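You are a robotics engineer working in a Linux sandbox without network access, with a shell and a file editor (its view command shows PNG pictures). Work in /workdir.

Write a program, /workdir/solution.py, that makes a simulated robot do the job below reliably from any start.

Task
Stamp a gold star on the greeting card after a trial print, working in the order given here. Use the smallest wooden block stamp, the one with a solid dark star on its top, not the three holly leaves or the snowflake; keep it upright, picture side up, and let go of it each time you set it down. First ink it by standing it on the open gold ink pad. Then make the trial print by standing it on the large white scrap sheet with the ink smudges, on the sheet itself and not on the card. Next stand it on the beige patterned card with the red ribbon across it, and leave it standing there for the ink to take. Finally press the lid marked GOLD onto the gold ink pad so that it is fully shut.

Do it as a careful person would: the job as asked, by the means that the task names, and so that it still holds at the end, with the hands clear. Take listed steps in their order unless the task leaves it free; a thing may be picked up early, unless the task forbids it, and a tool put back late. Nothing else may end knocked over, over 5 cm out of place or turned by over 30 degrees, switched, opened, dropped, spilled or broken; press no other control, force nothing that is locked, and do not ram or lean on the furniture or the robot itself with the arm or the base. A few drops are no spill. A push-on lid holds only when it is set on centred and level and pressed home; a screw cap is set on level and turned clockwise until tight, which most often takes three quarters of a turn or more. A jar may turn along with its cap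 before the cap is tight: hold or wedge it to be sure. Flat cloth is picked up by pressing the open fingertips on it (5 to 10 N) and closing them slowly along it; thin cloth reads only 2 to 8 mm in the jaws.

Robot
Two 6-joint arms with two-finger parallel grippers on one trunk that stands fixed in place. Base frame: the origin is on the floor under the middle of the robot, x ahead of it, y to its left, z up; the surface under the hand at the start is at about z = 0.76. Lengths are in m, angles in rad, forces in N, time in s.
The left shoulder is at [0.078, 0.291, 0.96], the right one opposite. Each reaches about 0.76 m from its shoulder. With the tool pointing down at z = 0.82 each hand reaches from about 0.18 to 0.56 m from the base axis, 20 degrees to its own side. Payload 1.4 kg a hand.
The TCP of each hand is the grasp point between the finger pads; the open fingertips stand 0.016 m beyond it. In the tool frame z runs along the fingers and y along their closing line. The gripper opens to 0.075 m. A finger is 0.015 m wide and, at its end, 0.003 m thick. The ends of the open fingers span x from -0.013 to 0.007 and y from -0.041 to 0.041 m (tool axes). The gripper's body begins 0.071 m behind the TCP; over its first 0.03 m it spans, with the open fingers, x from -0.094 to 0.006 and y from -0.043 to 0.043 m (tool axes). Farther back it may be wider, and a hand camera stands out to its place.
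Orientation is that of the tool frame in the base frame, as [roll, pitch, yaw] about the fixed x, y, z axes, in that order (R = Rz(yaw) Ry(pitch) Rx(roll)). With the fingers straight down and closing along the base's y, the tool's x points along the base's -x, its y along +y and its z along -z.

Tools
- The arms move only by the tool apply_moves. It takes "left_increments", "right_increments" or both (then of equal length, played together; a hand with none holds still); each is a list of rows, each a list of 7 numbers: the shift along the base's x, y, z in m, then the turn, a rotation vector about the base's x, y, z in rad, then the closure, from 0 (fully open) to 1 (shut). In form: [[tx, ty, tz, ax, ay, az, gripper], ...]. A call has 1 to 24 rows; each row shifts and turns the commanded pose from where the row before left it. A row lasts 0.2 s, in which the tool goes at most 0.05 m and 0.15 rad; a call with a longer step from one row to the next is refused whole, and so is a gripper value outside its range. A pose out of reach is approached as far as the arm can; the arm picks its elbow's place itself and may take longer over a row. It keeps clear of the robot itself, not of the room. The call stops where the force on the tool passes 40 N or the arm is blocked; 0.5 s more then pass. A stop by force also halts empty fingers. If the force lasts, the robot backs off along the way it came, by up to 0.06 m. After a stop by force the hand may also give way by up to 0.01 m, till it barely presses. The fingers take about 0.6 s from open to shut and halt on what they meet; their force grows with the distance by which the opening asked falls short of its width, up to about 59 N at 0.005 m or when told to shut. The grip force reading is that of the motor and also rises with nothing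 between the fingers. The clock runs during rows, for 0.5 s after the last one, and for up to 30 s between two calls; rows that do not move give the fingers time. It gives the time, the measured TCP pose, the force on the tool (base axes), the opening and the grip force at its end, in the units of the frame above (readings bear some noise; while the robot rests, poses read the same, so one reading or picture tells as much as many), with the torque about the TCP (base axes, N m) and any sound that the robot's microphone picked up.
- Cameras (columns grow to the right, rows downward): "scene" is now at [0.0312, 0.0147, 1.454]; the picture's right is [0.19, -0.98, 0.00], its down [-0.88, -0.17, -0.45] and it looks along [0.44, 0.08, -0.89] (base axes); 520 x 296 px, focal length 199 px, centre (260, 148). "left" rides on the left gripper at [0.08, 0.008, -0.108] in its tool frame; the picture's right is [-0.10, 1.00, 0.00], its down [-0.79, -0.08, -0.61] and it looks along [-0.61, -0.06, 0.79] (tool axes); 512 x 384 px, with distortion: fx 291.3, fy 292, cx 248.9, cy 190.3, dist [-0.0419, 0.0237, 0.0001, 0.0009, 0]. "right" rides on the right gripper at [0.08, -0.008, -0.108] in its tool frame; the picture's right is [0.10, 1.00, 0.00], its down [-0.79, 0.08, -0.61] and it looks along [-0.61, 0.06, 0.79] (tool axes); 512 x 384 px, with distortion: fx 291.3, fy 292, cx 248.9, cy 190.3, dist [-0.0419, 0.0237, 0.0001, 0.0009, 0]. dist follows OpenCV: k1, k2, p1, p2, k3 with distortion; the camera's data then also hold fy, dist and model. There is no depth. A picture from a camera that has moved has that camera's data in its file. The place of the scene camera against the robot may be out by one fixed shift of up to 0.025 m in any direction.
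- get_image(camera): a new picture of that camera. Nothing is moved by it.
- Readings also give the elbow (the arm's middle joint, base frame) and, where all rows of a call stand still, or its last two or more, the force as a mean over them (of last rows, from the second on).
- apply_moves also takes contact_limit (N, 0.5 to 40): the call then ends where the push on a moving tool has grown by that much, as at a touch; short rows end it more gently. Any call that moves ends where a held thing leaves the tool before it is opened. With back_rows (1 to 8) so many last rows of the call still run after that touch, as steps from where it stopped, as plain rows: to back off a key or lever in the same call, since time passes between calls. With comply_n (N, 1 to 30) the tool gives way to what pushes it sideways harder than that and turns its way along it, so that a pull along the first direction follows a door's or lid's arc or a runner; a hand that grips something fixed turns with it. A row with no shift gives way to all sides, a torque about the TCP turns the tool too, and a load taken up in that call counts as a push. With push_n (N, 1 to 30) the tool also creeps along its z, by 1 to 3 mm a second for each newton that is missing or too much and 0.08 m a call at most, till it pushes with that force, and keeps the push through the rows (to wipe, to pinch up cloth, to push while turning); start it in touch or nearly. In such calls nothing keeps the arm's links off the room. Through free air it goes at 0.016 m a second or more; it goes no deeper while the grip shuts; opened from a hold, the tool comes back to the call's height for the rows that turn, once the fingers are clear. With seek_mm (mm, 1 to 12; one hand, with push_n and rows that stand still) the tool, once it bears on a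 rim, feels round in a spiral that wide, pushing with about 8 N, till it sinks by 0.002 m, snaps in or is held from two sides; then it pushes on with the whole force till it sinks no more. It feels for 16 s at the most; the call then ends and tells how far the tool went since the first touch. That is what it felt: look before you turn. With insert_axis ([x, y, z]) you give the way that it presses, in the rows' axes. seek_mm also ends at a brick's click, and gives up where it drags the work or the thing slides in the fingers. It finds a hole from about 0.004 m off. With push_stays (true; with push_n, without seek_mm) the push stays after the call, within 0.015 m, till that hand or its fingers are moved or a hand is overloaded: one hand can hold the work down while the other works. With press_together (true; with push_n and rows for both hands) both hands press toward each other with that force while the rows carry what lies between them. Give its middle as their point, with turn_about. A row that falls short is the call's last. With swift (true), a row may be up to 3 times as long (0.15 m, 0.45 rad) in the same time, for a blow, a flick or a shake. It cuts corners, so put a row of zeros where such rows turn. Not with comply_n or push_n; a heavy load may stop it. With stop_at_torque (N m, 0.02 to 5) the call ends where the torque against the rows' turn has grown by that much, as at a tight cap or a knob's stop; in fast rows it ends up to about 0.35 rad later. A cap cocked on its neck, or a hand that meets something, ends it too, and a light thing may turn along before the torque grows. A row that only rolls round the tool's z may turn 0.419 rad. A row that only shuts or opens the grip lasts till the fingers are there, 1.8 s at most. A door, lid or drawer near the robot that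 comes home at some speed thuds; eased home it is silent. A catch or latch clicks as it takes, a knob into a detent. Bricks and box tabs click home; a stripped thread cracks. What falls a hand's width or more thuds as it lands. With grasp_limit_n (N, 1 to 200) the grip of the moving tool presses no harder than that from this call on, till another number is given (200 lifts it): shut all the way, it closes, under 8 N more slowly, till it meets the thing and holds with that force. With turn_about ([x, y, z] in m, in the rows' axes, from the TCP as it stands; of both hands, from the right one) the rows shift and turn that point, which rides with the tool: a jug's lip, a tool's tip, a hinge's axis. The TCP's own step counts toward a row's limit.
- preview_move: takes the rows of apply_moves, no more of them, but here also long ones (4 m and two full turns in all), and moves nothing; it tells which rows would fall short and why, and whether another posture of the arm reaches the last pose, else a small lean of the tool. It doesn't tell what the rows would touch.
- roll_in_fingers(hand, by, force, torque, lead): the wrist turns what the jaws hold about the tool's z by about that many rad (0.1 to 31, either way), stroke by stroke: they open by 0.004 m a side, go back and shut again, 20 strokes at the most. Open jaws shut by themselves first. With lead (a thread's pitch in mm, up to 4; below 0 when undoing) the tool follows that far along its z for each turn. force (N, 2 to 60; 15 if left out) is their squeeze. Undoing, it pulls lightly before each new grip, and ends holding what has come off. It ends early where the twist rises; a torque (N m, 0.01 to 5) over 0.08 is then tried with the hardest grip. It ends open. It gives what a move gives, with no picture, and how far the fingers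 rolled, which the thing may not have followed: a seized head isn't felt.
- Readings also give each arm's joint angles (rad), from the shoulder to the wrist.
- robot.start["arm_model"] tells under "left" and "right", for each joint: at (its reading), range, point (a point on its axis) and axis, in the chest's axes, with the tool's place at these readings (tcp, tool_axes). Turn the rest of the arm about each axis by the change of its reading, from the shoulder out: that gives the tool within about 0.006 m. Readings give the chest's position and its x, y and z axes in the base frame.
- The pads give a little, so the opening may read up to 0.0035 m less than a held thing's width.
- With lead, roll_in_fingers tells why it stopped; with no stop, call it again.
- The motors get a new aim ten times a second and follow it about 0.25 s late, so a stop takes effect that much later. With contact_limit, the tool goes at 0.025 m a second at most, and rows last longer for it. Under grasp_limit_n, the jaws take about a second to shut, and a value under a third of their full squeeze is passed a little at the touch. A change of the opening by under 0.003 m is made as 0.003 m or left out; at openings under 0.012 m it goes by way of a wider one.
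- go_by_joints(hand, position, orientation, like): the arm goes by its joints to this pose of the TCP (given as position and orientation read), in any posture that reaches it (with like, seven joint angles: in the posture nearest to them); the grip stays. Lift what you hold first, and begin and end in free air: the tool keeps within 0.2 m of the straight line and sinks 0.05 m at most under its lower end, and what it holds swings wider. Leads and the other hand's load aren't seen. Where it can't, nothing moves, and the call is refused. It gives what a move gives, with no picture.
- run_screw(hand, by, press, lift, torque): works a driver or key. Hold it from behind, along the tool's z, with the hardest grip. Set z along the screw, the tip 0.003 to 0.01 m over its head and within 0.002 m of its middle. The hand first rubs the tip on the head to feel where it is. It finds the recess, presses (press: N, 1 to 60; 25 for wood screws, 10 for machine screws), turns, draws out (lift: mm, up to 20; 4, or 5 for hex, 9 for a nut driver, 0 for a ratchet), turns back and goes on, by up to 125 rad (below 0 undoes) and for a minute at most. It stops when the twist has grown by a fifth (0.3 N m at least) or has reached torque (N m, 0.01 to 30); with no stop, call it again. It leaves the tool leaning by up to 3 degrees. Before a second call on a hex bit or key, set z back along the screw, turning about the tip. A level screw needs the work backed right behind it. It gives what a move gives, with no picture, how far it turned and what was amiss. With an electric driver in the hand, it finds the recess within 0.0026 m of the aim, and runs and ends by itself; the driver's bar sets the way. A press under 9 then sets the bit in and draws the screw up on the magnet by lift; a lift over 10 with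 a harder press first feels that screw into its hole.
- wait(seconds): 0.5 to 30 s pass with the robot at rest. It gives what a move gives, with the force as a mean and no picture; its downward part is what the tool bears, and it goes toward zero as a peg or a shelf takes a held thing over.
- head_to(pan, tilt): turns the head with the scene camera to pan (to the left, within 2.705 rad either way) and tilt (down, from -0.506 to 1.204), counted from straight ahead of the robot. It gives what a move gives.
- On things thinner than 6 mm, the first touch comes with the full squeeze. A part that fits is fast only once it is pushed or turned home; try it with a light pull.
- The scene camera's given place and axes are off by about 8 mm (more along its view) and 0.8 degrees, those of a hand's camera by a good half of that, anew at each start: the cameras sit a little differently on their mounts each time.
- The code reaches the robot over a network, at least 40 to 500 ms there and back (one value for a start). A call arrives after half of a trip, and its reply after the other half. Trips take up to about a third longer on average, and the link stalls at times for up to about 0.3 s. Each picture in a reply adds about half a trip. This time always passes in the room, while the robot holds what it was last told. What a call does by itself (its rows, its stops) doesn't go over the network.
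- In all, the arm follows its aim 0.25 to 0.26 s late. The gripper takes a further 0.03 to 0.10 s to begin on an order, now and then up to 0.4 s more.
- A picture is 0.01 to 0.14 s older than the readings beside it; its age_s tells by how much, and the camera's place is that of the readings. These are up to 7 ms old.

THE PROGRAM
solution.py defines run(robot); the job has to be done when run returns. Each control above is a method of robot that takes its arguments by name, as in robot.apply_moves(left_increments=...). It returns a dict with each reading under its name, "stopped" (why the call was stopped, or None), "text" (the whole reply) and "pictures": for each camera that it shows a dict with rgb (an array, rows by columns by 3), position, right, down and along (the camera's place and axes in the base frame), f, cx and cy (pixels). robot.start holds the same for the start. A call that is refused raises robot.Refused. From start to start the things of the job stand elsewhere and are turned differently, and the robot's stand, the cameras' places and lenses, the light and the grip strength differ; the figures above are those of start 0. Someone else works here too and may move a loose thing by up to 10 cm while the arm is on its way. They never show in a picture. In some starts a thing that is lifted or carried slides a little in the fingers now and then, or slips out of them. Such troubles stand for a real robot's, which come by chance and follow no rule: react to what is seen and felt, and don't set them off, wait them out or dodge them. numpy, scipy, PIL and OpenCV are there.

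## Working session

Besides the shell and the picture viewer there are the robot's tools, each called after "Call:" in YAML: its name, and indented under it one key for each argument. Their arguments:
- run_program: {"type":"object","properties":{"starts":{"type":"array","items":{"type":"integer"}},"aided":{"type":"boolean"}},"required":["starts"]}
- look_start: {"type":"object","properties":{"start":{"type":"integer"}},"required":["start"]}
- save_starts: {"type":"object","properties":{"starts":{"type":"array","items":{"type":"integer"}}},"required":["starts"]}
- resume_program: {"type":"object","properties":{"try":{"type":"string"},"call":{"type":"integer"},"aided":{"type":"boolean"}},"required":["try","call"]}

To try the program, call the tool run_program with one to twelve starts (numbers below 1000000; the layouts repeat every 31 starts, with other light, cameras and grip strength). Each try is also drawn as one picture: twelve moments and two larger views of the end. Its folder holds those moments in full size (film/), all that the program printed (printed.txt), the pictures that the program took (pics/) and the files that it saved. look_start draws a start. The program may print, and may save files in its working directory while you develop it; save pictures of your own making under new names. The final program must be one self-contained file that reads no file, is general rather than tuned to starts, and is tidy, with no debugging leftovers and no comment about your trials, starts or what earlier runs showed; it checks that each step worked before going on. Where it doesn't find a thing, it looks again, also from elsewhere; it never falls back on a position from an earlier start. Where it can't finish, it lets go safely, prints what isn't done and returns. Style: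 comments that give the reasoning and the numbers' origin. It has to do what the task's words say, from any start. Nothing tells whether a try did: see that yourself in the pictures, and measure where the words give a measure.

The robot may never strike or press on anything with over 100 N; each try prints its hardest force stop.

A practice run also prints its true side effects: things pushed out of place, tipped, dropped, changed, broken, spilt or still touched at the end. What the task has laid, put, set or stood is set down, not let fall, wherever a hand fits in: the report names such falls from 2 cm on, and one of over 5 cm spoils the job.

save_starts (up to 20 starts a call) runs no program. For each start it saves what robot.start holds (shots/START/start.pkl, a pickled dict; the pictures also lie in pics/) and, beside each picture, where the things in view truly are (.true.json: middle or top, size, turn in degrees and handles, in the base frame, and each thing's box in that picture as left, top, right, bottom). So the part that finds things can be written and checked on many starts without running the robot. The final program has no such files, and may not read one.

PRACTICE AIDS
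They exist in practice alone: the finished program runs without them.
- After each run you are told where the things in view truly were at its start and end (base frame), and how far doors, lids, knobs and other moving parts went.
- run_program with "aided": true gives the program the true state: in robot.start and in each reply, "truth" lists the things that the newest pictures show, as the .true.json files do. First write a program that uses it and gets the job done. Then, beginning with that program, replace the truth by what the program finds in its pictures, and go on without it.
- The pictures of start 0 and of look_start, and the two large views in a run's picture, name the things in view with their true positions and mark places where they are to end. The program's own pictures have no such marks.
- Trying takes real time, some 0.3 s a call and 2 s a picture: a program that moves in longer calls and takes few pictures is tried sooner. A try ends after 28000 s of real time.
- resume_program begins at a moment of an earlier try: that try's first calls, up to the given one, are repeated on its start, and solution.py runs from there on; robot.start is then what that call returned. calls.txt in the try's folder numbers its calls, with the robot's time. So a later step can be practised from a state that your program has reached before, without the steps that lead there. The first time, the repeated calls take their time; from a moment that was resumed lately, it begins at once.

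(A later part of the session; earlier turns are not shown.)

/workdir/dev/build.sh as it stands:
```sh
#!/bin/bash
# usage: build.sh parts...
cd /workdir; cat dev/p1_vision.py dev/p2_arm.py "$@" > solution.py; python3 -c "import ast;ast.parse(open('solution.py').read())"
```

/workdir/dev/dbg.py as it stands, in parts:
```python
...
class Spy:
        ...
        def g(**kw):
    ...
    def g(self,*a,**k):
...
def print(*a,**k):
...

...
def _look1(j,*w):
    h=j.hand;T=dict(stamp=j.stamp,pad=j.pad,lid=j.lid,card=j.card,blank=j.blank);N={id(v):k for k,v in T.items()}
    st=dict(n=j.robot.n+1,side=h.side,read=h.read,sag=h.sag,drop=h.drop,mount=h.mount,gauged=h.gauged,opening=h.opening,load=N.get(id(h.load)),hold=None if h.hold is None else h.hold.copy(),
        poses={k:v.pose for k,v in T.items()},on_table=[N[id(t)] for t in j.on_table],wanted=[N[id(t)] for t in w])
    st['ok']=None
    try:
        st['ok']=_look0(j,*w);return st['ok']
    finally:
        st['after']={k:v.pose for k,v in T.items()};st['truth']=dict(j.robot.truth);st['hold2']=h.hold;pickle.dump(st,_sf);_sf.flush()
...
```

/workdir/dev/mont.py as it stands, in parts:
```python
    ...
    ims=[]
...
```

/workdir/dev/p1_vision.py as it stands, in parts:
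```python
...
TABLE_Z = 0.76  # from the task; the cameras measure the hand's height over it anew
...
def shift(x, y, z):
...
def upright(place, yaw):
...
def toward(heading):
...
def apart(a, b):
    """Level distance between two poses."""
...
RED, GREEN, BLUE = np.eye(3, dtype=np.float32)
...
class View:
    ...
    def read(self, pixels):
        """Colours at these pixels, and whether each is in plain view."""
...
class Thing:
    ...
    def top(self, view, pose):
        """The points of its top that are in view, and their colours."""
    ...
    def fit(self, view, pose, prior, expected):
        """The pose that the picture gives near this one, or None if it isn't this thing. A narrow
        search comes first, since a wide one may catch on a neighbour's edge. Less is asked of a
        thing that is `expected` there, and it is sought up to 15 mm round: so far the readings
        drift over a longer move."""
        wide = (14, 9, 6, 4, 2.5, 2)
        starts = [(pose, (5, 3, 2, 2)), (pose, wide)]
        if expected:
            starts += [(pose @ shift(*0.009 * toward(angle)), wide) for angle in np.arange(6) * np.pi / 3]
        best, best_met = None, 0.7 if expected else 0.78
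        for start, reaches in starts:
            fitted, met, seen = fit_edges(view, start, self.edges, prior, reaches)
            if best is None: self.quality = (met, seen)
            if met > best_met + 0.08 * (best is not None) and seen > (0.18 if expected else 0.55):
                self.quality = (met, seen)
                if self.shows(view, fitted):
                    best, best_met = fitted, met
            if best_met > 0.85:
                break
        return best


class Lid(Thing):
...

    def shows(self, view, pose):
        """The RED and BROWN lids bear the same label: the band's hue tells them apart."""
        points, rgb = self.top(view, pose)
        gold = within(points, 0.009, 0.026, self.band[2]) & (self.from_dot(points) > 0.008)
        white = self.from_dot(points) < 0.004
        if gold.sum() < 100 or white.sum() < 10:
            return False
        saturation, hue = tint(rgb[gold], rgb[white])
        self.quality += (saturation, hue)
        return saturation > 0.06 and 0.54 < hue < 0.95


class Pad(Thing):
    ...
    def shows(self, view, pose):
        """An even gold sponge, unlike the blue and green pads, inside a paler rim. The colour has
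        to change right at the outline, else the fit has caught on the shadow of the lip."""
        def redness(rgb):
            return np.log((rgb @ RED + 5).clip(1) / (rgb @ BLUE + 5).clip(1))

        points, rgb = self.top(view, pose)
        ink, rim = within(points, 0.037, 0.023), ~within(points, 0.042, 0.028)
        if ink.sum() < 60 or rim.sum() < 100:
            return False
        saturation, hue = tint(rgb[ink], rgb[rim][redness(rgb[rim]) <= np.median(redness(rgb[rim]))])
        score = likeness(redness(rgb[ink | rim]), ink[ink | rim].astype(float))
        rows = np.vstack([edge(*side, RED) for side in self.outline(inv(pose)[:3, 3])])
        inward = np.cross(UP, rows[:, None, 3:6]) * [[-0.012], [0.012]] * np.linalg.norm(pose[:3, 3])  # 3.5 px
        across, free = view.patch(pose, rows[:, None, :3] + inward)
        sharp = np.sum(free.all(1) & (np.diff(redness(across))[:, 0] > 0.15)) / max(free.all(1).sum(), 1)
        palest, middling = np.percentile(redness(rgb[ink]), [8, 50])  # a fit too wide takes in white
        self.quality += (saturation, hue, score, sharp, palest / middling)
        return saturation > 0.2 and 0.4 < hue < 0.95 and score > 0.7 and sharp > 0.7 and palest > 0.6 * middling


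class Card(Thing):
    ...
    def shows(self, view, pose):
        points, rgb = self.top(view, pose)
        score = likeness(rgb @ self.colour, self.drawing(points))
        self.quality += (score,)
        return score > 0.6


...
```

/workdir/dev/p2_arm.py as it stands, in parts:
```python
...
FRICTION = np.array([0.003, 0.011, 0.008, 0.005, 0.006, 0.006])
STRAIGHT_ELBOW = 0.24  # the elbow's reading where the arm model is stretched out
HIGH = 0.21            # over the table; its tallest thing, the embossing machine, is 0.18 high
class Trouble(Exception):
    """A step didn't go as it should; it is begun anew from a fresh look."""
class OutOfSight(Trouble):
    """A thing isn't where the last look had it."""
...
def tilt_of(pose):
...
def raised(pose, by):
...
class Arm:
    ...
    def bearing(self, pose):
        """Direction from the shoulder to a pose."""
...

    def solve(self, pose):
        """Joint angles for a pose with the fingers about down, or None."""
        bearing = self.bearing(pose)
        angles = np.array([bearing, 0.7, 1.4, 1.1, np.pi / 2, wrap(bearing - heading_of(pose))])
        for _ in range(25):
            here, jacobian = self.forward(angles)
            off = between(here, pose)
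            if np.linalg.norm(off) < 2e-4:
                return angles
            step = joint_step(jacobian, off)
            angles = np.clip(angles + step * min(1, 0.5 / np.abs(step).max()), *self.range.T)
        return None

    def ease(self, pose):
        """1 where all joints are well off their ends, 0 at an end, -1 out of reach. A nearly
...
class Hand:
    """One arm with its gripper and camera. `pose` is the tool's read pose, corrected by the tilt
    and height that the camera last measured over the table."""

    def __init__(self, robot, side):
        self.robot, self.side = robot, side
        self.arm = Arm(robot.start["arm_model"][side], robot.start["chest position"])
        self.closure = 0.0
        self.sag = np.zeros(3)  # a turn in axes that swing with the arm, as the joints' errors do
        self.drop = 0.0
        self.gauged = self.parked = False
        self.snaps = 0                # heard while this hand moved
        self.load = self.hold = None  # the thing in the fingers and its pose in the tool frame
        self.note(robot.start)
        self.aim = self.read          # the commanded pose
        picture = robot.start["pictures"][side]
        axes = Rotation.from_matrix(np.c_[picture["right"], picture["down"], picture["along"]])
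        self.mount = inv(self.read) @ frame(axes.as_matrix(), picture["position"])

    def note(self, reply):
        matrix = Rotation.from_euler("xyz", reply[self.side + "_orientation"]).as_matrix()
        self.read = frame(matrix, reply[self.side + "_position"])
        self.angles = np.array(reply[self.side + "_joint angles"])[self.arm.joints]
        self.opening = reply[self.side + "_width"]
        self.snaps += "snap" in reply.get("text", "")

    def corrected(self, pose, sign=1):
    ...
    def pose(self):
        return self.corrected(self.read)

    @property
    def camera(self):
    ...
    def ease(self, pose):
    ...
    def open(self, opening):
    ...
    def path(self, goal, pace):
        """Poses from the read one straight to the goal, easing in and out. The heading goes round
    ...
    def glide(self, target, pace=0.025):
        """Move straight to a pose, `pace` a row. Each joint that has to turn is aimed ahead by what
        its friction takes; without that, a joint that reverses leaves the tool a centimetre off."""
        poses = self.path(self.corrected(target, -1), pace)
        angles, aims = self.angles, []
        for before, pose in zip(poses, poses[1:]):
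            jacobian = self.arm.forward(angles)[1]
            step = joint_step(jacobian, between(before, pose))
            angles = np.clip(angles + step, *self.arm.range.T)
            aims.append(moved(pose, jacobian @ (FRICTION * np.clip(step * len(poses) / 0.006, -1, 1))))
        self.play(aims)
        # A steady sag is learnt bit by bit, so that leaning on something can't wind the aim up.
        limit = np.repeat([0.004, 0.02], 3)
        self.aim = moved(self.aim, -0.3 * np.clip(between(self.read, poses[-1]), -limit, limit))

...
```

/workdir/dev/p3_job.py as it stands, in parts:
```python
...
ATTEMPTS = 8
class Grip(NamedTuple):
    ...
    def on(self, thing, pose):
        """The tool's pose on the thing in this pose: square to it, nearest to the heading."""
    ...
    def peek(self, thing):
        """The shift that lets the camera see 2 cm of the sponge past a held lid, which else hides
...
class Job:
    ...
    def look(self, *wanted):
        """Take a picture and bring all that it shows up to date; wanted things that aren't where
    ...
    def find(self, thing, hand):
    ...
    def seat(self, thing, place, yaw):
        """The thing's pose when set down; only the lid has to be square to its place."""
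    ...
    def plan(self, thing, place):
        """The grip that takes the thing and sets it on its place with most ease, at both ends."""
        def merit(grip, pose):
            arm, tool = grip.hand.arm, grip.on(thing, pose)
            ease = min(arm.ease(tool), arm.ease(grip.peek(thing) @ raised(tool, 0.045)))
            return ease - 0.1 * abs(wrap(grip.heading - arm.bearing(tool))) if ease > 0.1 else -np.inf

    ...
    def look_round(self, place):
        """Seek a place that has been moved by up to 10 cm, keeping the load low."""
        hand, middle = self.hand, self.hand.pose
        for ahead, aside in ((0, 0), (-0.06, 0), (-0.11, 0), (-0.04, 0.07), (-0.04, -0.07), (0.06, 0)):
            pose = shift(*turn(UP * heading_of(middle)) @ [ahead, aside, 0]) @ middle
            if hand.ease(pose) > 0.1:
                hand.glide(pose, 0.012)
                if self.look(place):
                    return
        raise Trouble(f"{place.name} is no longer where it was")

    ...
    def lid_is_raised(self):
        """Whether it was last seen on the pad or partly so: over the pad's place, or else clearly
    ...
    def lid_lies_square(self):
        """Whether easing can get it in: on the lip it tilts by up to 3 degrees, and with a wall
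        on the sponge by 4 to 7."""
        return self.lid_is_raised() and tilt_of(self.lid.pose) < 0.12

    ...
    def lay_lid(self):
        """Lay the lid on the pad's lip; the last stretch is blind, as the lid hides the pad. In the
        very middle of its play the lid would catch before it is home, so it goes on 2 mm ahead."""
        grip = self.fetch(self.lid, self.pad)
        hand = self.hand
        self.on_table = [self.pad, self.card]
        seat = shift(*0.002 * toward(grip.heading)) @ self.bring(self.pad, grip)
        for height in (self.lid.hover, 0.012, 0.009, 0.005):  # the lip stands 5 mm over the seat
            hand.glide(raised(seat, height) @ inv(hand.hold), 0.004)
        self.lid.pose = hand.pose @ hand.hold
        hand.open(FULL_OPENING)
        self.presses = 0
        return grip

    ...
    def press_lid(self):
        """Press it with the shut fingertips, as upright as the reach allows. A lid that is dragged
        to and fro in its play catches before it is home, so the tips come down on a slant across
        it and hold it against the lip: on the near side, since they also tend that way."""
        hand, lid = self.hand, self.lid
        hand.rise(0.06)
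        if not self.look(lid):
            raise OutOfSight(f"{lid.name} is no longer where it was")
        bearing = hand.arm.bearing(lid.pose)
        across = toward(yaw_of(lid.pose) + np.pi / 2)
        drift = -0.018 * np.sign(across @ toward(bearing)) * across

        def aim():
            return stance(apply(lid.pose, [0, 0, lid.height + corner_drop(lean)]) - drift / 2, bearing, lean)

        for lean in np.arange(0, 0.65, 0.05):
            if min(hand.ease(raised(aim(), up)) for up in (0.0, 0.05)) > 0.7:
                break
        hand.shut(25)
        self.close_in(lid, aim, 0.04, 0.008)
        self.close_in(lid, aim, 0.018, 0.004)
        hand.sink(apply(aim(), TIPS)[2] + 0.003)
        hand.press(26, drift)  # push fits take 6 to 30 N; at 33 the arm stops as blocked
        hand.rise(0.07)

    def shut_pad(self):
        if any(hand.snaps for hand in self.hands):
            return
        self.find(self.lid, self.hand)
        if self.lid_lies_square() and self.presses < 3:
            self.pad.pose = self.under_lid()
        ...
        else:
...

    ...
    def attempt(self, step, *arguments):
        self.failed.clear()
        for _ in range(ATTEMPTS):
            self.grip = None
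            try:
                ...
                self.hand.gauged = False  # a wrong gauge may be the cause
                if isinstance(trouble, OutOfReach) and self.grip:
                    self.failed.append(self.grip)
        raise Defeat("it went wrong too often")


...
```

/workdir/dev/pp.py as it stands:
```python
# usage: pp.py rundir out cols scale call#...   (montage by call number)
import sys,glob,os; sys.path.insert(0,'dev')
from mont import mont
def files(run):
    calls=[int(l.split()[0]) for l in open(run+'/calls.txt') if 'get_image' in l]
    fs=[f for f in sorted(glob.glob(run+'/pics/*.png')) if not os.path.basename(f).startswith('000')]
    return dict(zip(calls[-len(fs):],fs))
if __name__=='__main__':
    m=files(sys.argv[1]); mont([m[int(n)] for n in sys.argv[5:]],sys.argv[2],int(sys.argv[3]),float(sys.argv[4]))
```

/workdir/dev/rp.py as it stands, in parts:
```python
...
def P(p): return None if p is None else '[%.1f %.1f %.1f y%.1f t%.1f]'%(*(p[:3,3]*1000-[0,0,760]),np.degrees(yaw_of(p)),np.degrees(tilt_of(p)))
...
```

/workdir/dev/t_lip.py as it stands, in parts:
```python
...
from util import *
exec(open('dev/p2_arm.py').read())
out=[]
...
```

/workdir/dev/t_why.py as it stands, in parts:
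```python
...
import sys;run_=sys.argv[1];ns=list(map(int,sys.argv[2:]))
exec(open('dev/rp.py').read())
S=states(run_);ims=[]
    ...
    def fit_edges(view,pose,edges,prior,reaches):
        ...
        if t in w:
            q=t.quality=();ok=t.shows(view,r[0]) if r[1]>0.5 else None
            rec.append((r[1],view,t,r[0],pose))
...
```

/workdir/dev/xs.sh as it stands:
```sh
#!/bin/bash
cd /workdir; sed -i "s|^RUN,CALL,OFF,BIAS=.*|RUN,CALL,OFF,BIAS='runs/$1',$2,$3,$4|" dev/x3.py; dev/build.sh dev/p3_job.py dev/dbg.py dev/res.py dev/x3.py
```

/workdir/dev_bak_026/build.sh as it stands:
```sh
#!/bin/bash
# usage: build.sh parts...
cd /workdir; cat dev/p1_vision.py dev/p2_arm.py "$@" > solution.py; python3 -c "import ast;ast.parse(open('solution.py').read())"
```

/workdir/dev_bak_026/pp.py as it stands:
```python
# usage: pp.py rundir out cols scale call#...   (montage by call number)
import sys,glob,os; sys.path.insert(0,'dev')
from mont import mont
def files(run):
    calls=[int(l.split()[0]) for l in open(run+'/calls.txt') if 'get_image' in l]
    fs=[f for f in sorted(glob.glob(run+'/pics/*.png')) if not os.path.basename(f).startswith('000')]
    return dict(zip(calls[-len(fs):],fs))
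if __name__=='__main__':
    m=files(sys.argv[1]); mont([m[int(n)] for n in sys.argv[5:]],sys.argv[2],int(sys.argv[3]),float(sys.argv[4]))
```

```bash
cd /workdir && rm -rf dev_bak_037 && mkdir dev_bak_037 && cp dev/p[123]_*.py dev/dbg.py dev_bak_037/ && python3 - <<'E'
import re
def sub(f,a,b):
    s=open(f).read();assert s.count(a)==1,(f,a,s.count(a));open(f,'w').write(s.replace(a,b))
v='dev/p1_vision.py';a='dev/p2_arm.py';j='dev/p3_job.py'
sub(v,"if self.shows(view, fitted):","if self.shows(view, fitted, sure=expected and met > 0.9):")
sub(v,'''    def shows(self, view, pose):
        """The RED and BROWN lids bear the same label: the band's hue tells them apart."""''','''    def shows(self, view, pose, sure):
        """The RED and BROWN lids bear the same label: the band's hue tells them apart. Glare may
        wash it out, which is let pass where the place and the edges make it `sure`."""''')
sub(v,"return saturation > 0.06 and 0.54 < hue < 0.95","return (saturation > 0.06 and 0.54 < hue < 0.95) or (sure and saturation < 0.3)")
sub(v,'''    def shows(self, view, pose):
        """An even gold sponge, unlike the blue and green pads, inside a paler rim. The colour has
        to change right at the outline, else the fit has caught on the shadow of the lip."""''','''    def shows(self, view, pose, sure):
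        """A gold sponge, unlike the blue and green pads, inside a paler rim. The colour has to
        change right at the outline, else the fit has caught on the shadow of the lip. Sheen makes
        it uneven, which is let pass where the place and the edges make it `sure`."""''')
sub(v,"        return saturation > 0.2 and 0.4 < hue < 0.95 and score > 0.7 and sharp > 0.7 and palest > 0.6 * middling",
"""        even = score > 0.7 and palest > 0.6 * middling
        return saturation > 0.2 and 0.4 < hue < 0.95 and sharp > 0.7 and (even or sure)""")
sub(v,"    def shows(self, view, pose):\n        points, rgb = self.top(view, pose)\n        score","    def shows(self, view, pose, sure):\n        points, rgb = self.top(view, pose)\n        score")
sub(v,"        return score > 0.6\n","        return score > (0.4 if sure else 0.6)\n")
# backlash
sub(a,"STRAIGHT_ELBOW = 0.24 ","""# The shoulder's upright joint bears no weight, so its gear's play shows: when it reverses, the
# pictures stand still for the first 0.004 rad of its reading.
PLAY = 0.002
STRAIGHT_ELBOW = 0.24 """)
sub(a,'''    def solve(self, pose):''','''    def swung(self, pose, angle):
        """A pose turned about the shoulder's upright axis."""
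        return upright(self.points[0], angle) @ shift(*-self.points[0]) @ pose

    def solve(self, pose):''')
sub(a,'''    """One arm with its gripper and camera. `pose` is the tool's read pose, corrected by the tilt
    and height that the camera last measured over the table."""''','''    """One arm with its gripper and camera. `pose` is the tool's read pose, corrected by the
    shoulder's play and by the tilt and height that the camera last measured over the table."""''')
sub(a,"        self.drop = 0.0\n","        self.drop = 0.0\n        self.lag = 0.0          # of the arm behind the shoulder's reading, within its play\n")
sub(a,"        self.note(robot.start)\n","        self.angles = self.arm.at\n        self.note(robot.start)\n")
sub(a,'''        self.angles = np.array(reply[self.side + "_joint angles"])[self.arm.joints]
''','''        angles = np.array(reply[self.side + "_joint angles"])[self.arm.joints]
        self.angles, self.lag = angles, np.clip(self.lag + angles[0] - self.angles[0], -PLAY, PLAY)
''')
sub(a,"        return self.corrected(self.read)\n","        return self.corrected(self.arm.swung(self.read, -self.lag))\n")
sub(a,"        poses = self.path(self.corrected(target, -1), pace)\n",
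"""        lag = np.clip(self.lag + 3 * (self.arm.bearing(target) - self.arm.bearing(self.pose)), -PLAY, PLAY)
        poses = self.path(self.arm.swung(self.corrected(target, -1), lag), pace)
""")
sub(j,"if hand.ease(pose) > 0.1:","if hand.ease(pose) > 0.55:  # out of a stretch the load would dip")
sub(j,"ease = min(arm.ease(tool), arm.ease(grip.peek(thing) @ raised(tool, 0.045)))","ease = min(map(grip.hand.ease, (tool, grip.peek(thing) @ raised(tool, 0.045))))")
sub(j,'''        """Whether easing can get it in: on the lip it tilts by up to 3 degrees, and with a wall
        on the sponge by 4 to 7."""
        return self.lid_is_raised() and tilt_of(self.lid.pose) < 0.12''','''        """Whether easing can get it in. On the lip it tilts by up to 3 degrees and with a wall on
        the sponge by 4; at 7 a corner hangs over the base, and it has to be lifted."""
        return self.lid_is_raised() and tilt_of(self.lid.pose) < 0.095''')
sub(j,"so it goes on 2 mm ahead.","so it goes on 1.5 mm ahead.")
sub(j,"shift(*0.002 * toward(grip.heading))","shift(*0.0015 * toward(grip.heading))")
sub(j,'''        if not self.look(lid):
            raise OutOfSight(f"{lid.name} is no longer where it was")
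        bearing''','''        if not (self.look(lid) and self.lid_lies_square()):
            raise Trouble(f"{lid.name} doesn't lie square on the pad")
        bearing''')
sub(j,'''        self.failed.clear()
        for _ in range(ATTEMPTS):''','''        self.failed.clear()
        last = None
        for _ in range(ATTEMPTS):''')
sub(j,'''                if isinstance(trouble, OutOfReach) and self.grip:
                    self.failed.append(self.grip)
''','''                # A thing that is lost twice running is likely in glare from that side.
                if self.grip and (isinstance(trouble, OutOfReach) or type(trouble) is last is OutOfSight):
                    self.failed.append(self.grip)
                last = type(trouble)
''')
d='dev/dbg.py'
sub(d,"drop=h.drop,mount","drop=h.drop,lag=h.lag,mount")
sub('dev/rp.py',"    h.load=","    h.lag=st.get('lag',0.0)\n    h.load=")
sub('dev/t_why.py',"t.shows(view,r[0])","t.shows(view,r[0],r[1]>0.9)")
E
cat dev/t_reach.py
```

```text
import sys,pickle,json,glob; sys.path.insert(0,'dev')
from kin import *
np.set_printoptions(precision=2,suppress=True,linewidth=170)
Ls={}
for s in range(31):
    d=pickle.load(open(f'shots/{s}/start.pkl','rb'))
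    T={}
    for f in glob.glob(f'shots/{s}/pics/*.true.json'):
        j=json.load(open(f)); j=j if isinstance(j,list) else j.get('things',j)
        for t in j: T[t['name']]=t
    Ls[s]=T
    arms={h:Arm(d['arm_model'][h],np.array(d['chest position'])) for h in('right','left')}
    pad=T['gold ink pad'];sh=np.array(T['scrap card sheet']['centre'][:2]);st=T.get('star stamp')
    lid=np.array(T['gold ink pad lid']['centre'][:2]) if 'gold ink pad lid' in T else sh+[-0.034,-0.216]
    def el(h,xy,z,hd,lean):
        R=tool(hd,np.radians(lean));q,e=arms[h].ik(np.r_[xy,z]-R@[0.002,0,0.016],R)
        return q[3] if e<1e-3 and abs(q[6])<2 else 0
    o=[]
    for lean in(0,10,20):
        o.append(max(min(el('right',pad['centre'][:2],z,np.radians(pad['yaw'])+k*np.pi,lean) for z in(0.77,0.80)) for k in(0,1)))
    o2=[max(el('right',st['centre'][:2],0.77,np.radians(st['yaw'])+k*np.pi/2,lean) for k in range(4)) for lean in (0,10,20)] if st else 0
    o3=[el('right',lid,0.765,np.pi/2,lean) for lean in (0,10,20)]
    print(s,'pad',pad['centre'][:2],pad['yaw'],np.array(o),'stamp',st and st['centre'][:2],np.array(o2),'lid',np.array(o3),'sheet',sh,np.array(d['chest position']))
pickle.dump(Ls,open('dev/layouts.pkl','wb'))
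```

```bash
cd /workdir && cat > dev/t_plan.py <<'E'
exec(open('dev/rp.py').read())
Ls=pickle.load(open('dev/layouts.pkl','rb'))
for s in range(31):
    T=Ls[s];r=types.SimpleNamespace(start=pickle.load(open(f'shots/{s}/start.pkl','rb')));j=Job(r)
    def pose(n): t=T[n];return upright([*t['centre'][:2],TABLE_Z],np.radians(t['yaw']))
    j.pad.pose=pose('gold ink pad')
    sh=np.array(T['scrap card sheet']['centre'][:2])
    j.lid.pose=pose('gold ink pad lid') if 'gold ink pad lid' in T else upright([*(sh+[-0.034,-0.216]),TABLE_Z],np.pi/2)
    j.stamp.pose=pose('star stamp') if 'star stamp' in T else None
    out='%2d'%s
    for th in (j.lid,j.stamp):
        if th.pose is None: continue
        try: a,b=j.plan(th,j.pad)
        except Trouble as e: out+=' '+str(e);continue
        h=a.hand;seat=j.seat(th,j.pad,b.heading)
        e=[min(h.ease(g.on(th,p)),h.ease(g.peek(th)@raised(g.on(th,p),0.045))) for g,p in((a,th.pose),(b,seat))]
        out+=' | %s %s lean %.2f fwd %.2f ease %s'%(type(th).__name__,h.side[0],a.lean,a.forward,np.array(e))
    print(out,'pad',P(j.pad.pose))
E
python3 dev/t_plan.py
```

```text
 0 | Lid r lean 0.15 fwd 0.00 ease [1. 1.] | Stamp r lean 0.30 fwd 0.00 ease [1. 1.] pad [462.0 -63.0 0.0 y97.0 t0.0]
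 1 | Lid r lean 0.30 fwd 0.00 ease [1. 1.] | Stamp r lean 0.15 fwd 0.00 ease [1.   0.94] pad [496.0 -112.0 0.0 y23.0 t0.0]
 2 | Lid r lean 0.52 fwd 0.00 ease [1. 1.] | Stamp r lean 0.42 fwd 0.00 ease [1. 1.] pad [552.0 -104.0 0.0 y63.0 t0.0]
 3 | Lid r lean 0.00 fwd 0.00 ease [1. 1.] | Stamp r lean 0.00 fwd 0.00 ease [1.   0.96] pad [430.0 -70.0 0.0 y90.0 t0.0]
 4 | Lid r lean 0.30 fwd 0.00 ease [1. 1.] | Stamp r lean 0.30 fwd 0.00 ease [1. 1.] pad [495.0 -75.0 0.0 y-13.0 t0.0]
 5 | Lid r lean 0.15 fwd 0.00 ease [1. 1.] | Stamp r lean 0.15 fwd 0.00 ease [1. 1.] pad [441.0 -52.0 0.0 y-113.0 t0.0]
 6 | Lid r lean 0.42 fwd 0.00 ease [1.   0.99] | Stamp r lean 0.42 fwd 0.00 ease [1. 1.] pad [543.0 -84.0 0.0 y-9.0 t0.0]
 7 | Lid r lean 0.42 fwd 0.00 ease [1. 1.] | Stamp r lean 0.30 fwd 0.00 ease [1. 1.] pad [480.0 -20.0 0.0 y90.0 t0.0]
 8 | Lid r lean 0.52 fwd 0.00 ease [1.   0.95] | Stamp r lean 0.52 fwd 0.00 ease [1. 1.] pad [520.0 -62.0 0.0 y93.0 t0.0]
 9 | Lid r lean 0.00 fwd 0.00 ease [1. 1.] | Stamp r lean 0.00 fwd 0.00 ease [1. 1.] pad [430.0 -120.0 0.0 y90.0 t0.0]
10 | Lid r lean 0.30 fwd 0.00 ease [1. 1.] | Stamp r lean 0.30 fwd 0.00 ease [1. 1.] pad [484.0 -55.0 0.0 y73.0 t0.0]
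11 | Lid r lean 0.52 fwd 0.00 ease [1.   0.96] | Stamp r lean 0.42 fwd 0.00 ease [1. 1.] pad [526.0 -76.0 0.0 y-89.0 t0.0]
12 | Lid r lean 0.15 fwd 0.00 ease [1. 1.] | Stamp r lean 0.15 fwd 0.00 ease [1. 1.] pad [511.0 -184.0 0.0 y-105.0 t0.0]
13 | Lid r lean 0.00 fwd 0.00 ease [1. 1.] | Stamp r lean 0.15 fwd 0.00 ease [1. 1.] pad [468.0 -102.0 0.0 y103.0 t0.0]
14 | Lid r lean 0.30 fwd 0.00 ease [1.   0.97] | Stamp r lean 0.30 fwd 0.00 ease [1. 1.] pad [493.0 -53.0 0.0 y-14.0 t0.0]
15 | Lid r lean 0.52 fwd 0.00 ease [1. 1.] | Stamp r lean 0.52 fwd 0.00 ease [1. 1.] pad [557.0 -79.0 0.0 y-3.0 t0.0]
16 | Lid r lean 0.00 fwd 0.00 ease [1. 1.] | Stamp r lean 0.00 fwd 0.00 ease [1. 1.] pad [425.0 -112.0 0.0 y116.0 t0.0]
17 | Lid r lean 0.30 fwd 0.00 ease [1. 1.] | Stamp r lean 0.15 fwd 0.00 ease [1.   0.96] pad [493.0 -109.0 0.0 y71.0 t0.0]
18 | Lid r lean 0.30 fwd 0.00 ease [1. 1.] | Stamp r lean 0.30 fwd 0.00 ease [1. 1.] pad [508.0 -129.0 0.0 y86.0 t0.0]
19 | Lid r lean 0.00 fwd 0.00 ease [1. 1.] | Stamp r lean 0.00 fwd 0.00 ease [1. 1.] pad [422.0 -89.0 0.0 y8.0 t0.0]
20 | Lid r lean 0.00 fwd 0.00 ease [1.  0.9] | Stamp r lean 0.30 fwd 0.00 ease [1. 1.] pad [501.0 -59.0 0.0 y-75.0 t0.0]
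21 | Lid r lean 0.42 fwd 0.00 ease [1.   0.97] | Stamp r lean 0.42 fwd 0.00 ease [1. 1.] pad [542.0 -63.0 0.0 y46.0 t0.0]
22 | Lid r lean 0.52 fwd 0.00 ease [1. 1.] | Stamp r lean 0.52 fwd 0.00 ease [1. 1.] pad [554.0 -61.0 0.0 y-140.0 t0.0]
23 | Lid r lean 0.30 fwd 0.00 ease [1. 1.] | Stamp r lean 0.15 fwd 0.00 ease [1. 1.] pad [425.0 -11.0 0.0 y27.0 t0.0]
24 | Lid r lean 0.42 fwd 0.00 ease [1. 1.] | Stamp r lean 0.42 fwd 0.00 ease [1. 1.] pad [506.0 -70.0 0.0 y92.0 t0.0]
25 | Lid r lean 0.30 fwd 0.00 ease [1. 1.] | Stamp r lean 0.30 fwd 0.00 ease [1. 1.] pad [480.0 -70.0 0.0 y90.0 t0.0]
26 | Lid r lean 0.30 fwd 0.00 ease [1. 1.] | Stamp r lean 0.30 fwd 0.00 ease [1. 1.] pad [494.0 -72.0 0.0 y47.0 t0.0]
27 | Lid r lean 0.30 fwd 0.00 ease [1. 1.] | Stamp r lean 0.42 fwd 0.00 ease [1. 1.] pad [477.0 -36.0 0.0 y-12.0 t0.0]
28 | Lid r lean 0.30 fwd 0.00 ease [1. 1.] | Stamp r lean 0.30 fwd 0.00 ease [1. 1.] pad [501.0 -81.0 0.0 y28.0 t0.0]
29 | Lid r lean 0.00 fwd 0.00 ease [1. 1.] | Stamp r lean 0.15 fwd 0.00 ease [1.   0.93] pad [481.0 -79.0 0.0 y-69.0 t0.0]
30 | Lid r lean 0.30 fwd 0.00 ease [1. 1.] | Stamp r lean 0.15 fwd 0.00 ease [1. 1.] pad [483.0 -97.0 0.0 y-14.0 t0.0]
```

```bash
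cd /workdir && python3 dev/t_rp.py "st['wanted'] in (['pad'],['lid']) and not st['ok']" runs/037_* | cut -c1-200; python3 dev/t_rp.py "28<=n<=33" runs/026_start24 | cut -c1-200
```

```text
037_start0 99 False -> False lid [369.2 -65.9 -0.0 y89.9 t0.0] was [369.2 -65.9 -0.0 y89.9 t0.0] [0.55 0.8 ]  3.1s
037_start0 103 False -> False pad [461.2 -62.8 2.5 y99.4 t1.6] was [461.2 -62.8 2.5 y99.4 t1.6] [0.12 0.74]  2.2s
037_start0 105 False -> False pad [461.2 -62.8 2.5 y99.4 t1.6] was [461.2 -62.8 2.5 y99.4 t1.6] [0.15 1.  ]  4.2s
037_start1 111 False -> False lid [371.3 -127.6 0.0 y92.0 t0.0] was [371.3 -127.6 0.0 y92.0 t0.0] [0.32 0.99]  2.8s
037_start1 113 False -> False lid [371.3 -127.6 0.0 y92.0 t0.0] was [371.3 -127.6 0.0 y92.0 t0.0] [0.76 0.93]  8.0s
037_start1 117 False -> False pad [497.5 -111.0 0.0 y25.2 t0.0] was [497.5 -111.0 0.0 y25.2 t0.0] [0.17 1.  ]  2.5s
037_start1 119 False -> False pad [497.5 -111.0 0.0 y25.2 t0.0] was [497.5 -111.0 0.0 y25.2 t0.0] [0.17 1.  ]  3.7s
037_start1 123 False -> False lid [371.7 -129.6 0.0 y92.2 t0.0] was [371.7 -129.6 0.0 y92.2 t0.0] [0.49 0.87]  2.9s
037_start1 125 False -> False lid [371.7 -129.6 0.0 y92.2 t0.0] was [371.7 -129.6 0.0 y92.2 t0.0] [0.47 1.  ]  7.4s
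037_start10 116 False -> False pad [485.7 -55.5 0.0 y73.7 t0.0] was [485.7 -55.5 0.0 y73.7 t0.0] [0.24 1.  ]  2.0s
037_start10 118 False -> False pad [485.7 -55.5 0.0 y73.7 t0.0] was [485.7 -55.5 0.0 y73.7 t0.0] [0.13 1.  ]  3.9s
037_start10 122 False -> False lid [363.0 -86.2 0.0 y91.7 t0.0] was [363.0 -86.2 0.0 y91.7 t0.0] [0.36 1.  ]  3.5s
037_start11 117 False -> False lid [370.9 -72.4 0.0 y86.5 t0.0] was [370.9 -72.4 0.0 y86.5 t0.0] [0.56 0.82]  3.1s
037_start11 119 False -> True lid [368.4 -83.6 0.0 y87.6 t0.0] was [370.9 -72.4 0.0 y86.5 t0.0] [0.91 0.98 0.21 0.54]  0.5s
037_start11 125 False -> False lid [368.0 -79.7 0.0 y88.2 t0.0] was [368.0 -79.7 0.0 y88.2 t0.0] [0.36 1.  ]  3.1s
037_start11 127 False -> False lid [368.0 -79.7 0.0 y88.2 t0.0] was [368.0 -79.7 0.0 y88.2 t0.0] [0.72 1.  ]  7.4s
037_start11 154 False -> True pad [523.5 -75.3 -0.4 y87.7 t0.2] was [522.9 -74.5 -0.1 y87.7 t0.1] [1.   0.25 0.66 0.67 0.82 1.   0.55] hold [ 3.69  0.   19.87] [0.94 0.81] 0.2s
037_start3 102 False -> False lid [321.8 -63.9 0.0 y86.9 t0.0] was [321.8 -63.9 0.0 y86.9 t0.0] [0.53 0.84]  3.3s
037_start3 106 False -> True pad [437.7 -70.6 0.0 y86.3 t0.0] was [434.7 -81.3 -0.4 y85.2 t1.0] [0.95 0.6  0.23 0.58 0.54 0.86 0.74]  0.2s
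037_start3 108 False -> False pad [434.7 -81.3 -0.4 y85.2 t1.0] was [434.7 -81.3 -0.4 y85.2 t1.0] [0.07 1.  ]  3.9s
037_start3 112 False -> False lid [324.5 -72.8 0.0 y85.6 t0.0] was [324.5 -72.8 0.0 y85.6 t0.0] [0.78 0.52]  3.2s
037_start4 115 False -> False pad [498.9 -66.8 0.0 y168.0 t0.0] was [498.9 -66.8 0.0 y168.0 t0.0] [0.19 0.57]  2.0s
037_start4 117 False -> False pad [498.9 -66.8 0.0 y168.0 t0.0] was [498.9 -66.8 0.0 y168.0 t0.0] [0.31 0.74]  3.9s
037_start6 10 False -> False pad [559.0 -76.4 -14.2 y-8.1 t2.9] was [559.0 -76.4 -14.2 y-8.1 t2.9] [0.6  0.57]  3.3s
037_start6 113 False -> False lid [420.7 -75.0 0.0 y91.8 t0.0] was [420.7 -75.0 0.0 y91.8 t0.0] [0.34 1.  ]  2.9s
037_start6 115 False -> False lid [420.7 -75.0 0.0 y91.8 t0.0] was [420.7 -75.0 0.0 y91.8 t0.0] [0.36 1.  ]  7.6s
037_start6 119 False -> False pad [548.1 -85.7 -1.5 y-8.8 t0.4] was [548.1 -85.7 -1.5 y-8.8 t0.4] [0.3  0.72]  1.9s
037_start6 123 False -> False lid [421.1 -77.9 0.0 y91.2 t0.0] was [421.1 -77.9 0.0 y91.2 t0.0] [0.26 1.  ]  2.8s
037_start6 125 False -> False lid [421.1 -77.9 0.0 y91.2 t0.0] was [421.1 -77.9 0.0 y91.2 t0.0] [0.72 1.  ]  7.0s
037_start7 109 False -> False lid [373.9 -21.5 0.0 y87.6 t0.0] was [373.9 -21.5 0.0 y87.6 t0.0] [ 1.    0.96  0.55 -0.04]  2.9s
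037_start7 113 False -> True pad [483.7 -12.9 0.0 y91.4 t0.0] was [482.3 -11.0 0.0 y91.0 t1.2] [0.91 0.74 0.25 0.55 0.62 0.9  0.69]  0.1s
037_start7 117 False -> True lid [372.4 -15.3 0.0 y91.1 t0.0] was [372.9 -14.6 0.0 y91.1 t0.0] [0.91 1.   0.14 0.54]  0.2s
037_start7 131 False -> True pad [481.0 -13.8 -0.3 y91.1 t0.2] was [482.5 -10.1 0.2 y90.8 t1.0] [1.   0.33 0.72 0.65 0.7  1.   0.26] hold [ 5.51 -0.25 22.3 ] [0.98 0.86] 0.3s
037_start7 133 False -> True pad [481.4 -14.1 0.1 y90.9 t0.2] was [482.5 -10.1 0.2 y90.8 t1.0] [1.   0.33 0.71 0.64 0.7  1.   0.26] hold [ 5.51 -0.25 22.29] [0.98 0.86] 0.2s
037_start7 135 False -> False pad [482.5 -10.1 0.2 y90.8 t1.0] was [482.5 -10.1 0.2 y90.8 t1.0] [0.44 0.67] hold [ 5.4  -0.3  22.48] [0.97 0.86] 0.7s
037_start7 137 False -> False pad [482.5 -10.1 0.2 y90.8 t1.0] was [482.5 -10.1 0.2 y90.8 t1.0] [0.29 0.47] hold [ 5.68 -0.2  22.09] [0.94 0.85] 1.0s
037_start7 139 False -> False pad [482.5 -10.1 0.2 y90.8 t1.0] was [482.5 -10.1 0.2 y90.8 t1.0] [0.39 0.62] hold [ 5.7  -0.12 22.06] [0.99 0.85] 1.6s
037_start7 143 False -> True pad [482.1 -13.2 0.6 y91.1 t0.2] was [474.5 -11.2 -5.2 y91.3 t0.3] [1.   0.24 0.51 0.66 0.33 0.92 0.1 ] hold [ 5.42 -0.28 22.47] [0.95 0.85] 0.6s
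037_start7 146 False -> True pad [481.1 -14.1 0.3 y90.9 t0.4] was [474.5 -11.2 -5.2 y91.3 t0.3] [1.   0.28 0.53 0.65 0.45 0.8  0.11] hold [ 5.43 -0.27 22.44] [0.95 0.85] 0.3s
037_start7 148 False -> False pad [474.5 -11.2 -5.2 y91.3 t0.3] was [474.5 -11.2 -5.2 y91.3 t0.3] [0.42 0.62] hold [ 5.4  -0.3  22.49] [0.95 0.85] 0.8s
037_start7 150 False -> False pad [474.5 -11.2 -5.2 y91.3 t0.3] was [474.5 -11.2 -5.2 y91.3 t0.3] [0.28 0.42] hold [ 5.66 -0.21 22.12] [0.92 0.85] 0.9s
037_start7 152 False -> False pad [474.5 -11.2 -5.2 y91.3 t0.3] was [474.5 -11.2 -5.2 y91.3 t0.3] [0.19 0.74] hold [ 5.71 -0.16 22.02] [0.87 0.85] 1.3s
037_start7 154 False -> False pad [474.5 -11.2 -5.2 y91.3 t0.3] was [474.5 -11.2 -5.2 y91.3 t0.3] [0.11 0.92] hold [ 5.41 -0.28 22.44] [0.99 0.85] 1.4s
037_start7 156 False -> False pad [474.5 -11.2 -5.2 y91.3 t0.3] was [474.5 -11.2 -5.2 y91.3 t0.3] [0.14 0.69] hold [ 5.49 -0.23 22.3 ] [0.92 0.86] 1.5s
037_start7 176 False -> True lid [379.8 -16.6 11.2 y89.4 t13.7] was [377.4 -8.4 19.4 y90.6 t14.0] [1.   1.   0.11 0.4 ]  0.3s
037_start7 189 False -> True lid [378.9 -16.8 11.0 y89.2 t13.8] was [381.5 -16.6 13.6 y89.5 t13.0] [1.   0.99 0.14 0.44]  0.2s
037_start7 204 False -> True lid [379.6 -16.5 11.2 y89.5 t13.7] was [377.3 -8.6 19.9 y90.7 t14.0] [1.   1.   0.11 0.4 ]  0.3s
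037_start7 219 False -> True lid [379.5 -16.6 11.4 y89.4 t13.7] was [376.8 -8.5 19.8 y90.7 t14.0] [1.   1.   0.12 0.4 ]  0.3s
037_start7 234 False -> True lid [380.0 -16.4 11.1 y89.4 t13.7] was [377.0 -8.3 20.1 y90.8 t14.0] [1.   1.   0.11 0.39]  0.3s
037_start7 247 False -> True lid [379.3 -16.4 10.9 y89.3 t13.8] was [380.4 -16.9 13.2 y89.3 t13.0] [1.   0.99 0.13 0.43]  0.2s
037_start7 262 False -> True lid [379.8 -16.6 11.3 y89.5 t13.7] was [377.3 -8.4 20.0 y90.6 t14.0] [1.   1.   0.12 0.39]  0.3s
026_start24 28 True -> True pad [506.6 -71.0 0.0 y95.0 t0.0] was [496.9 -76.2 0.0 y96.6 t0.0] [0.8  0.8  0.62 0.64 0.93 1.   0.89] hold [ 4.95 -0.14 23.7 ] [0.95 0.57] 0.8s
026_start24 30 True -> True pad [512.7 -72.0 0.0 y96.6 t0.0] was [497.5 -79.3 0.0 y96.6 t0.0] [0.73 0.79 0.6  0.65 0.91 0.82 0.89] hold [ 4.99 -0.13 23.76] [0.96 0.55] 0.8s
026_start24 32 True -> False pad [497.5 -79.3 0.0 y96.6 t0.0] was [497.9 -79.2 0.0 y97.2 t0.0] [0.3  0.44] hold [ 5.02 -0.12 23.81] [0.96 0.48] 1.7s
```

```bash
cd /workdir && python3 dev/pp.py runs/037_start1 view/a.png 2 1 111 113 && python3 dev/pp.py runs/037_start6 view/b.png 2 1 113 125 && python3 dev/pp.py runs/037_start0 view/c.png 2 1 99 103 && python3 - <<'E'
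import cv2,numpy as np
cv2.imwrite('/workdir/view/a.png',np.vstack([cv2.imread('/workdir/view/%s.png'%k)[:300] for k in 'abc']))
E
```

```text
(no output)
```

View /workdir/view/a.png

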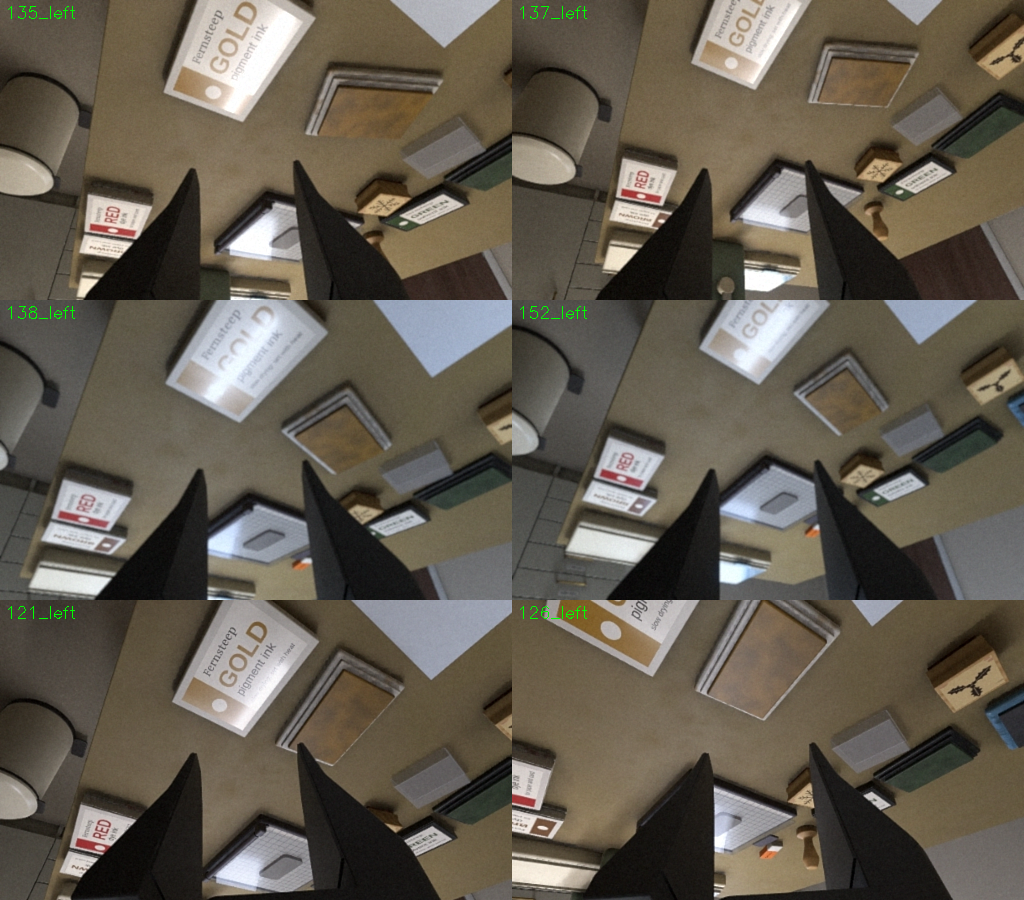

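```bash
cd /workdir && python3 - <<'E'
def sub(f,a,b):
    s=open(f).read();assert s.count(a)==1,(f,a,s.count(a));open(f,'w').write(s.replace(a,b))
sub('dev/p3_job.py',"        self.find(self.lid, self.hand)\n","        self.find(self.lid, self.right)  # from the left its glossy label glares\n")
E
dev/build.sh dev/p3_job.py dev/dbg.py
```

```text
(no output)
```

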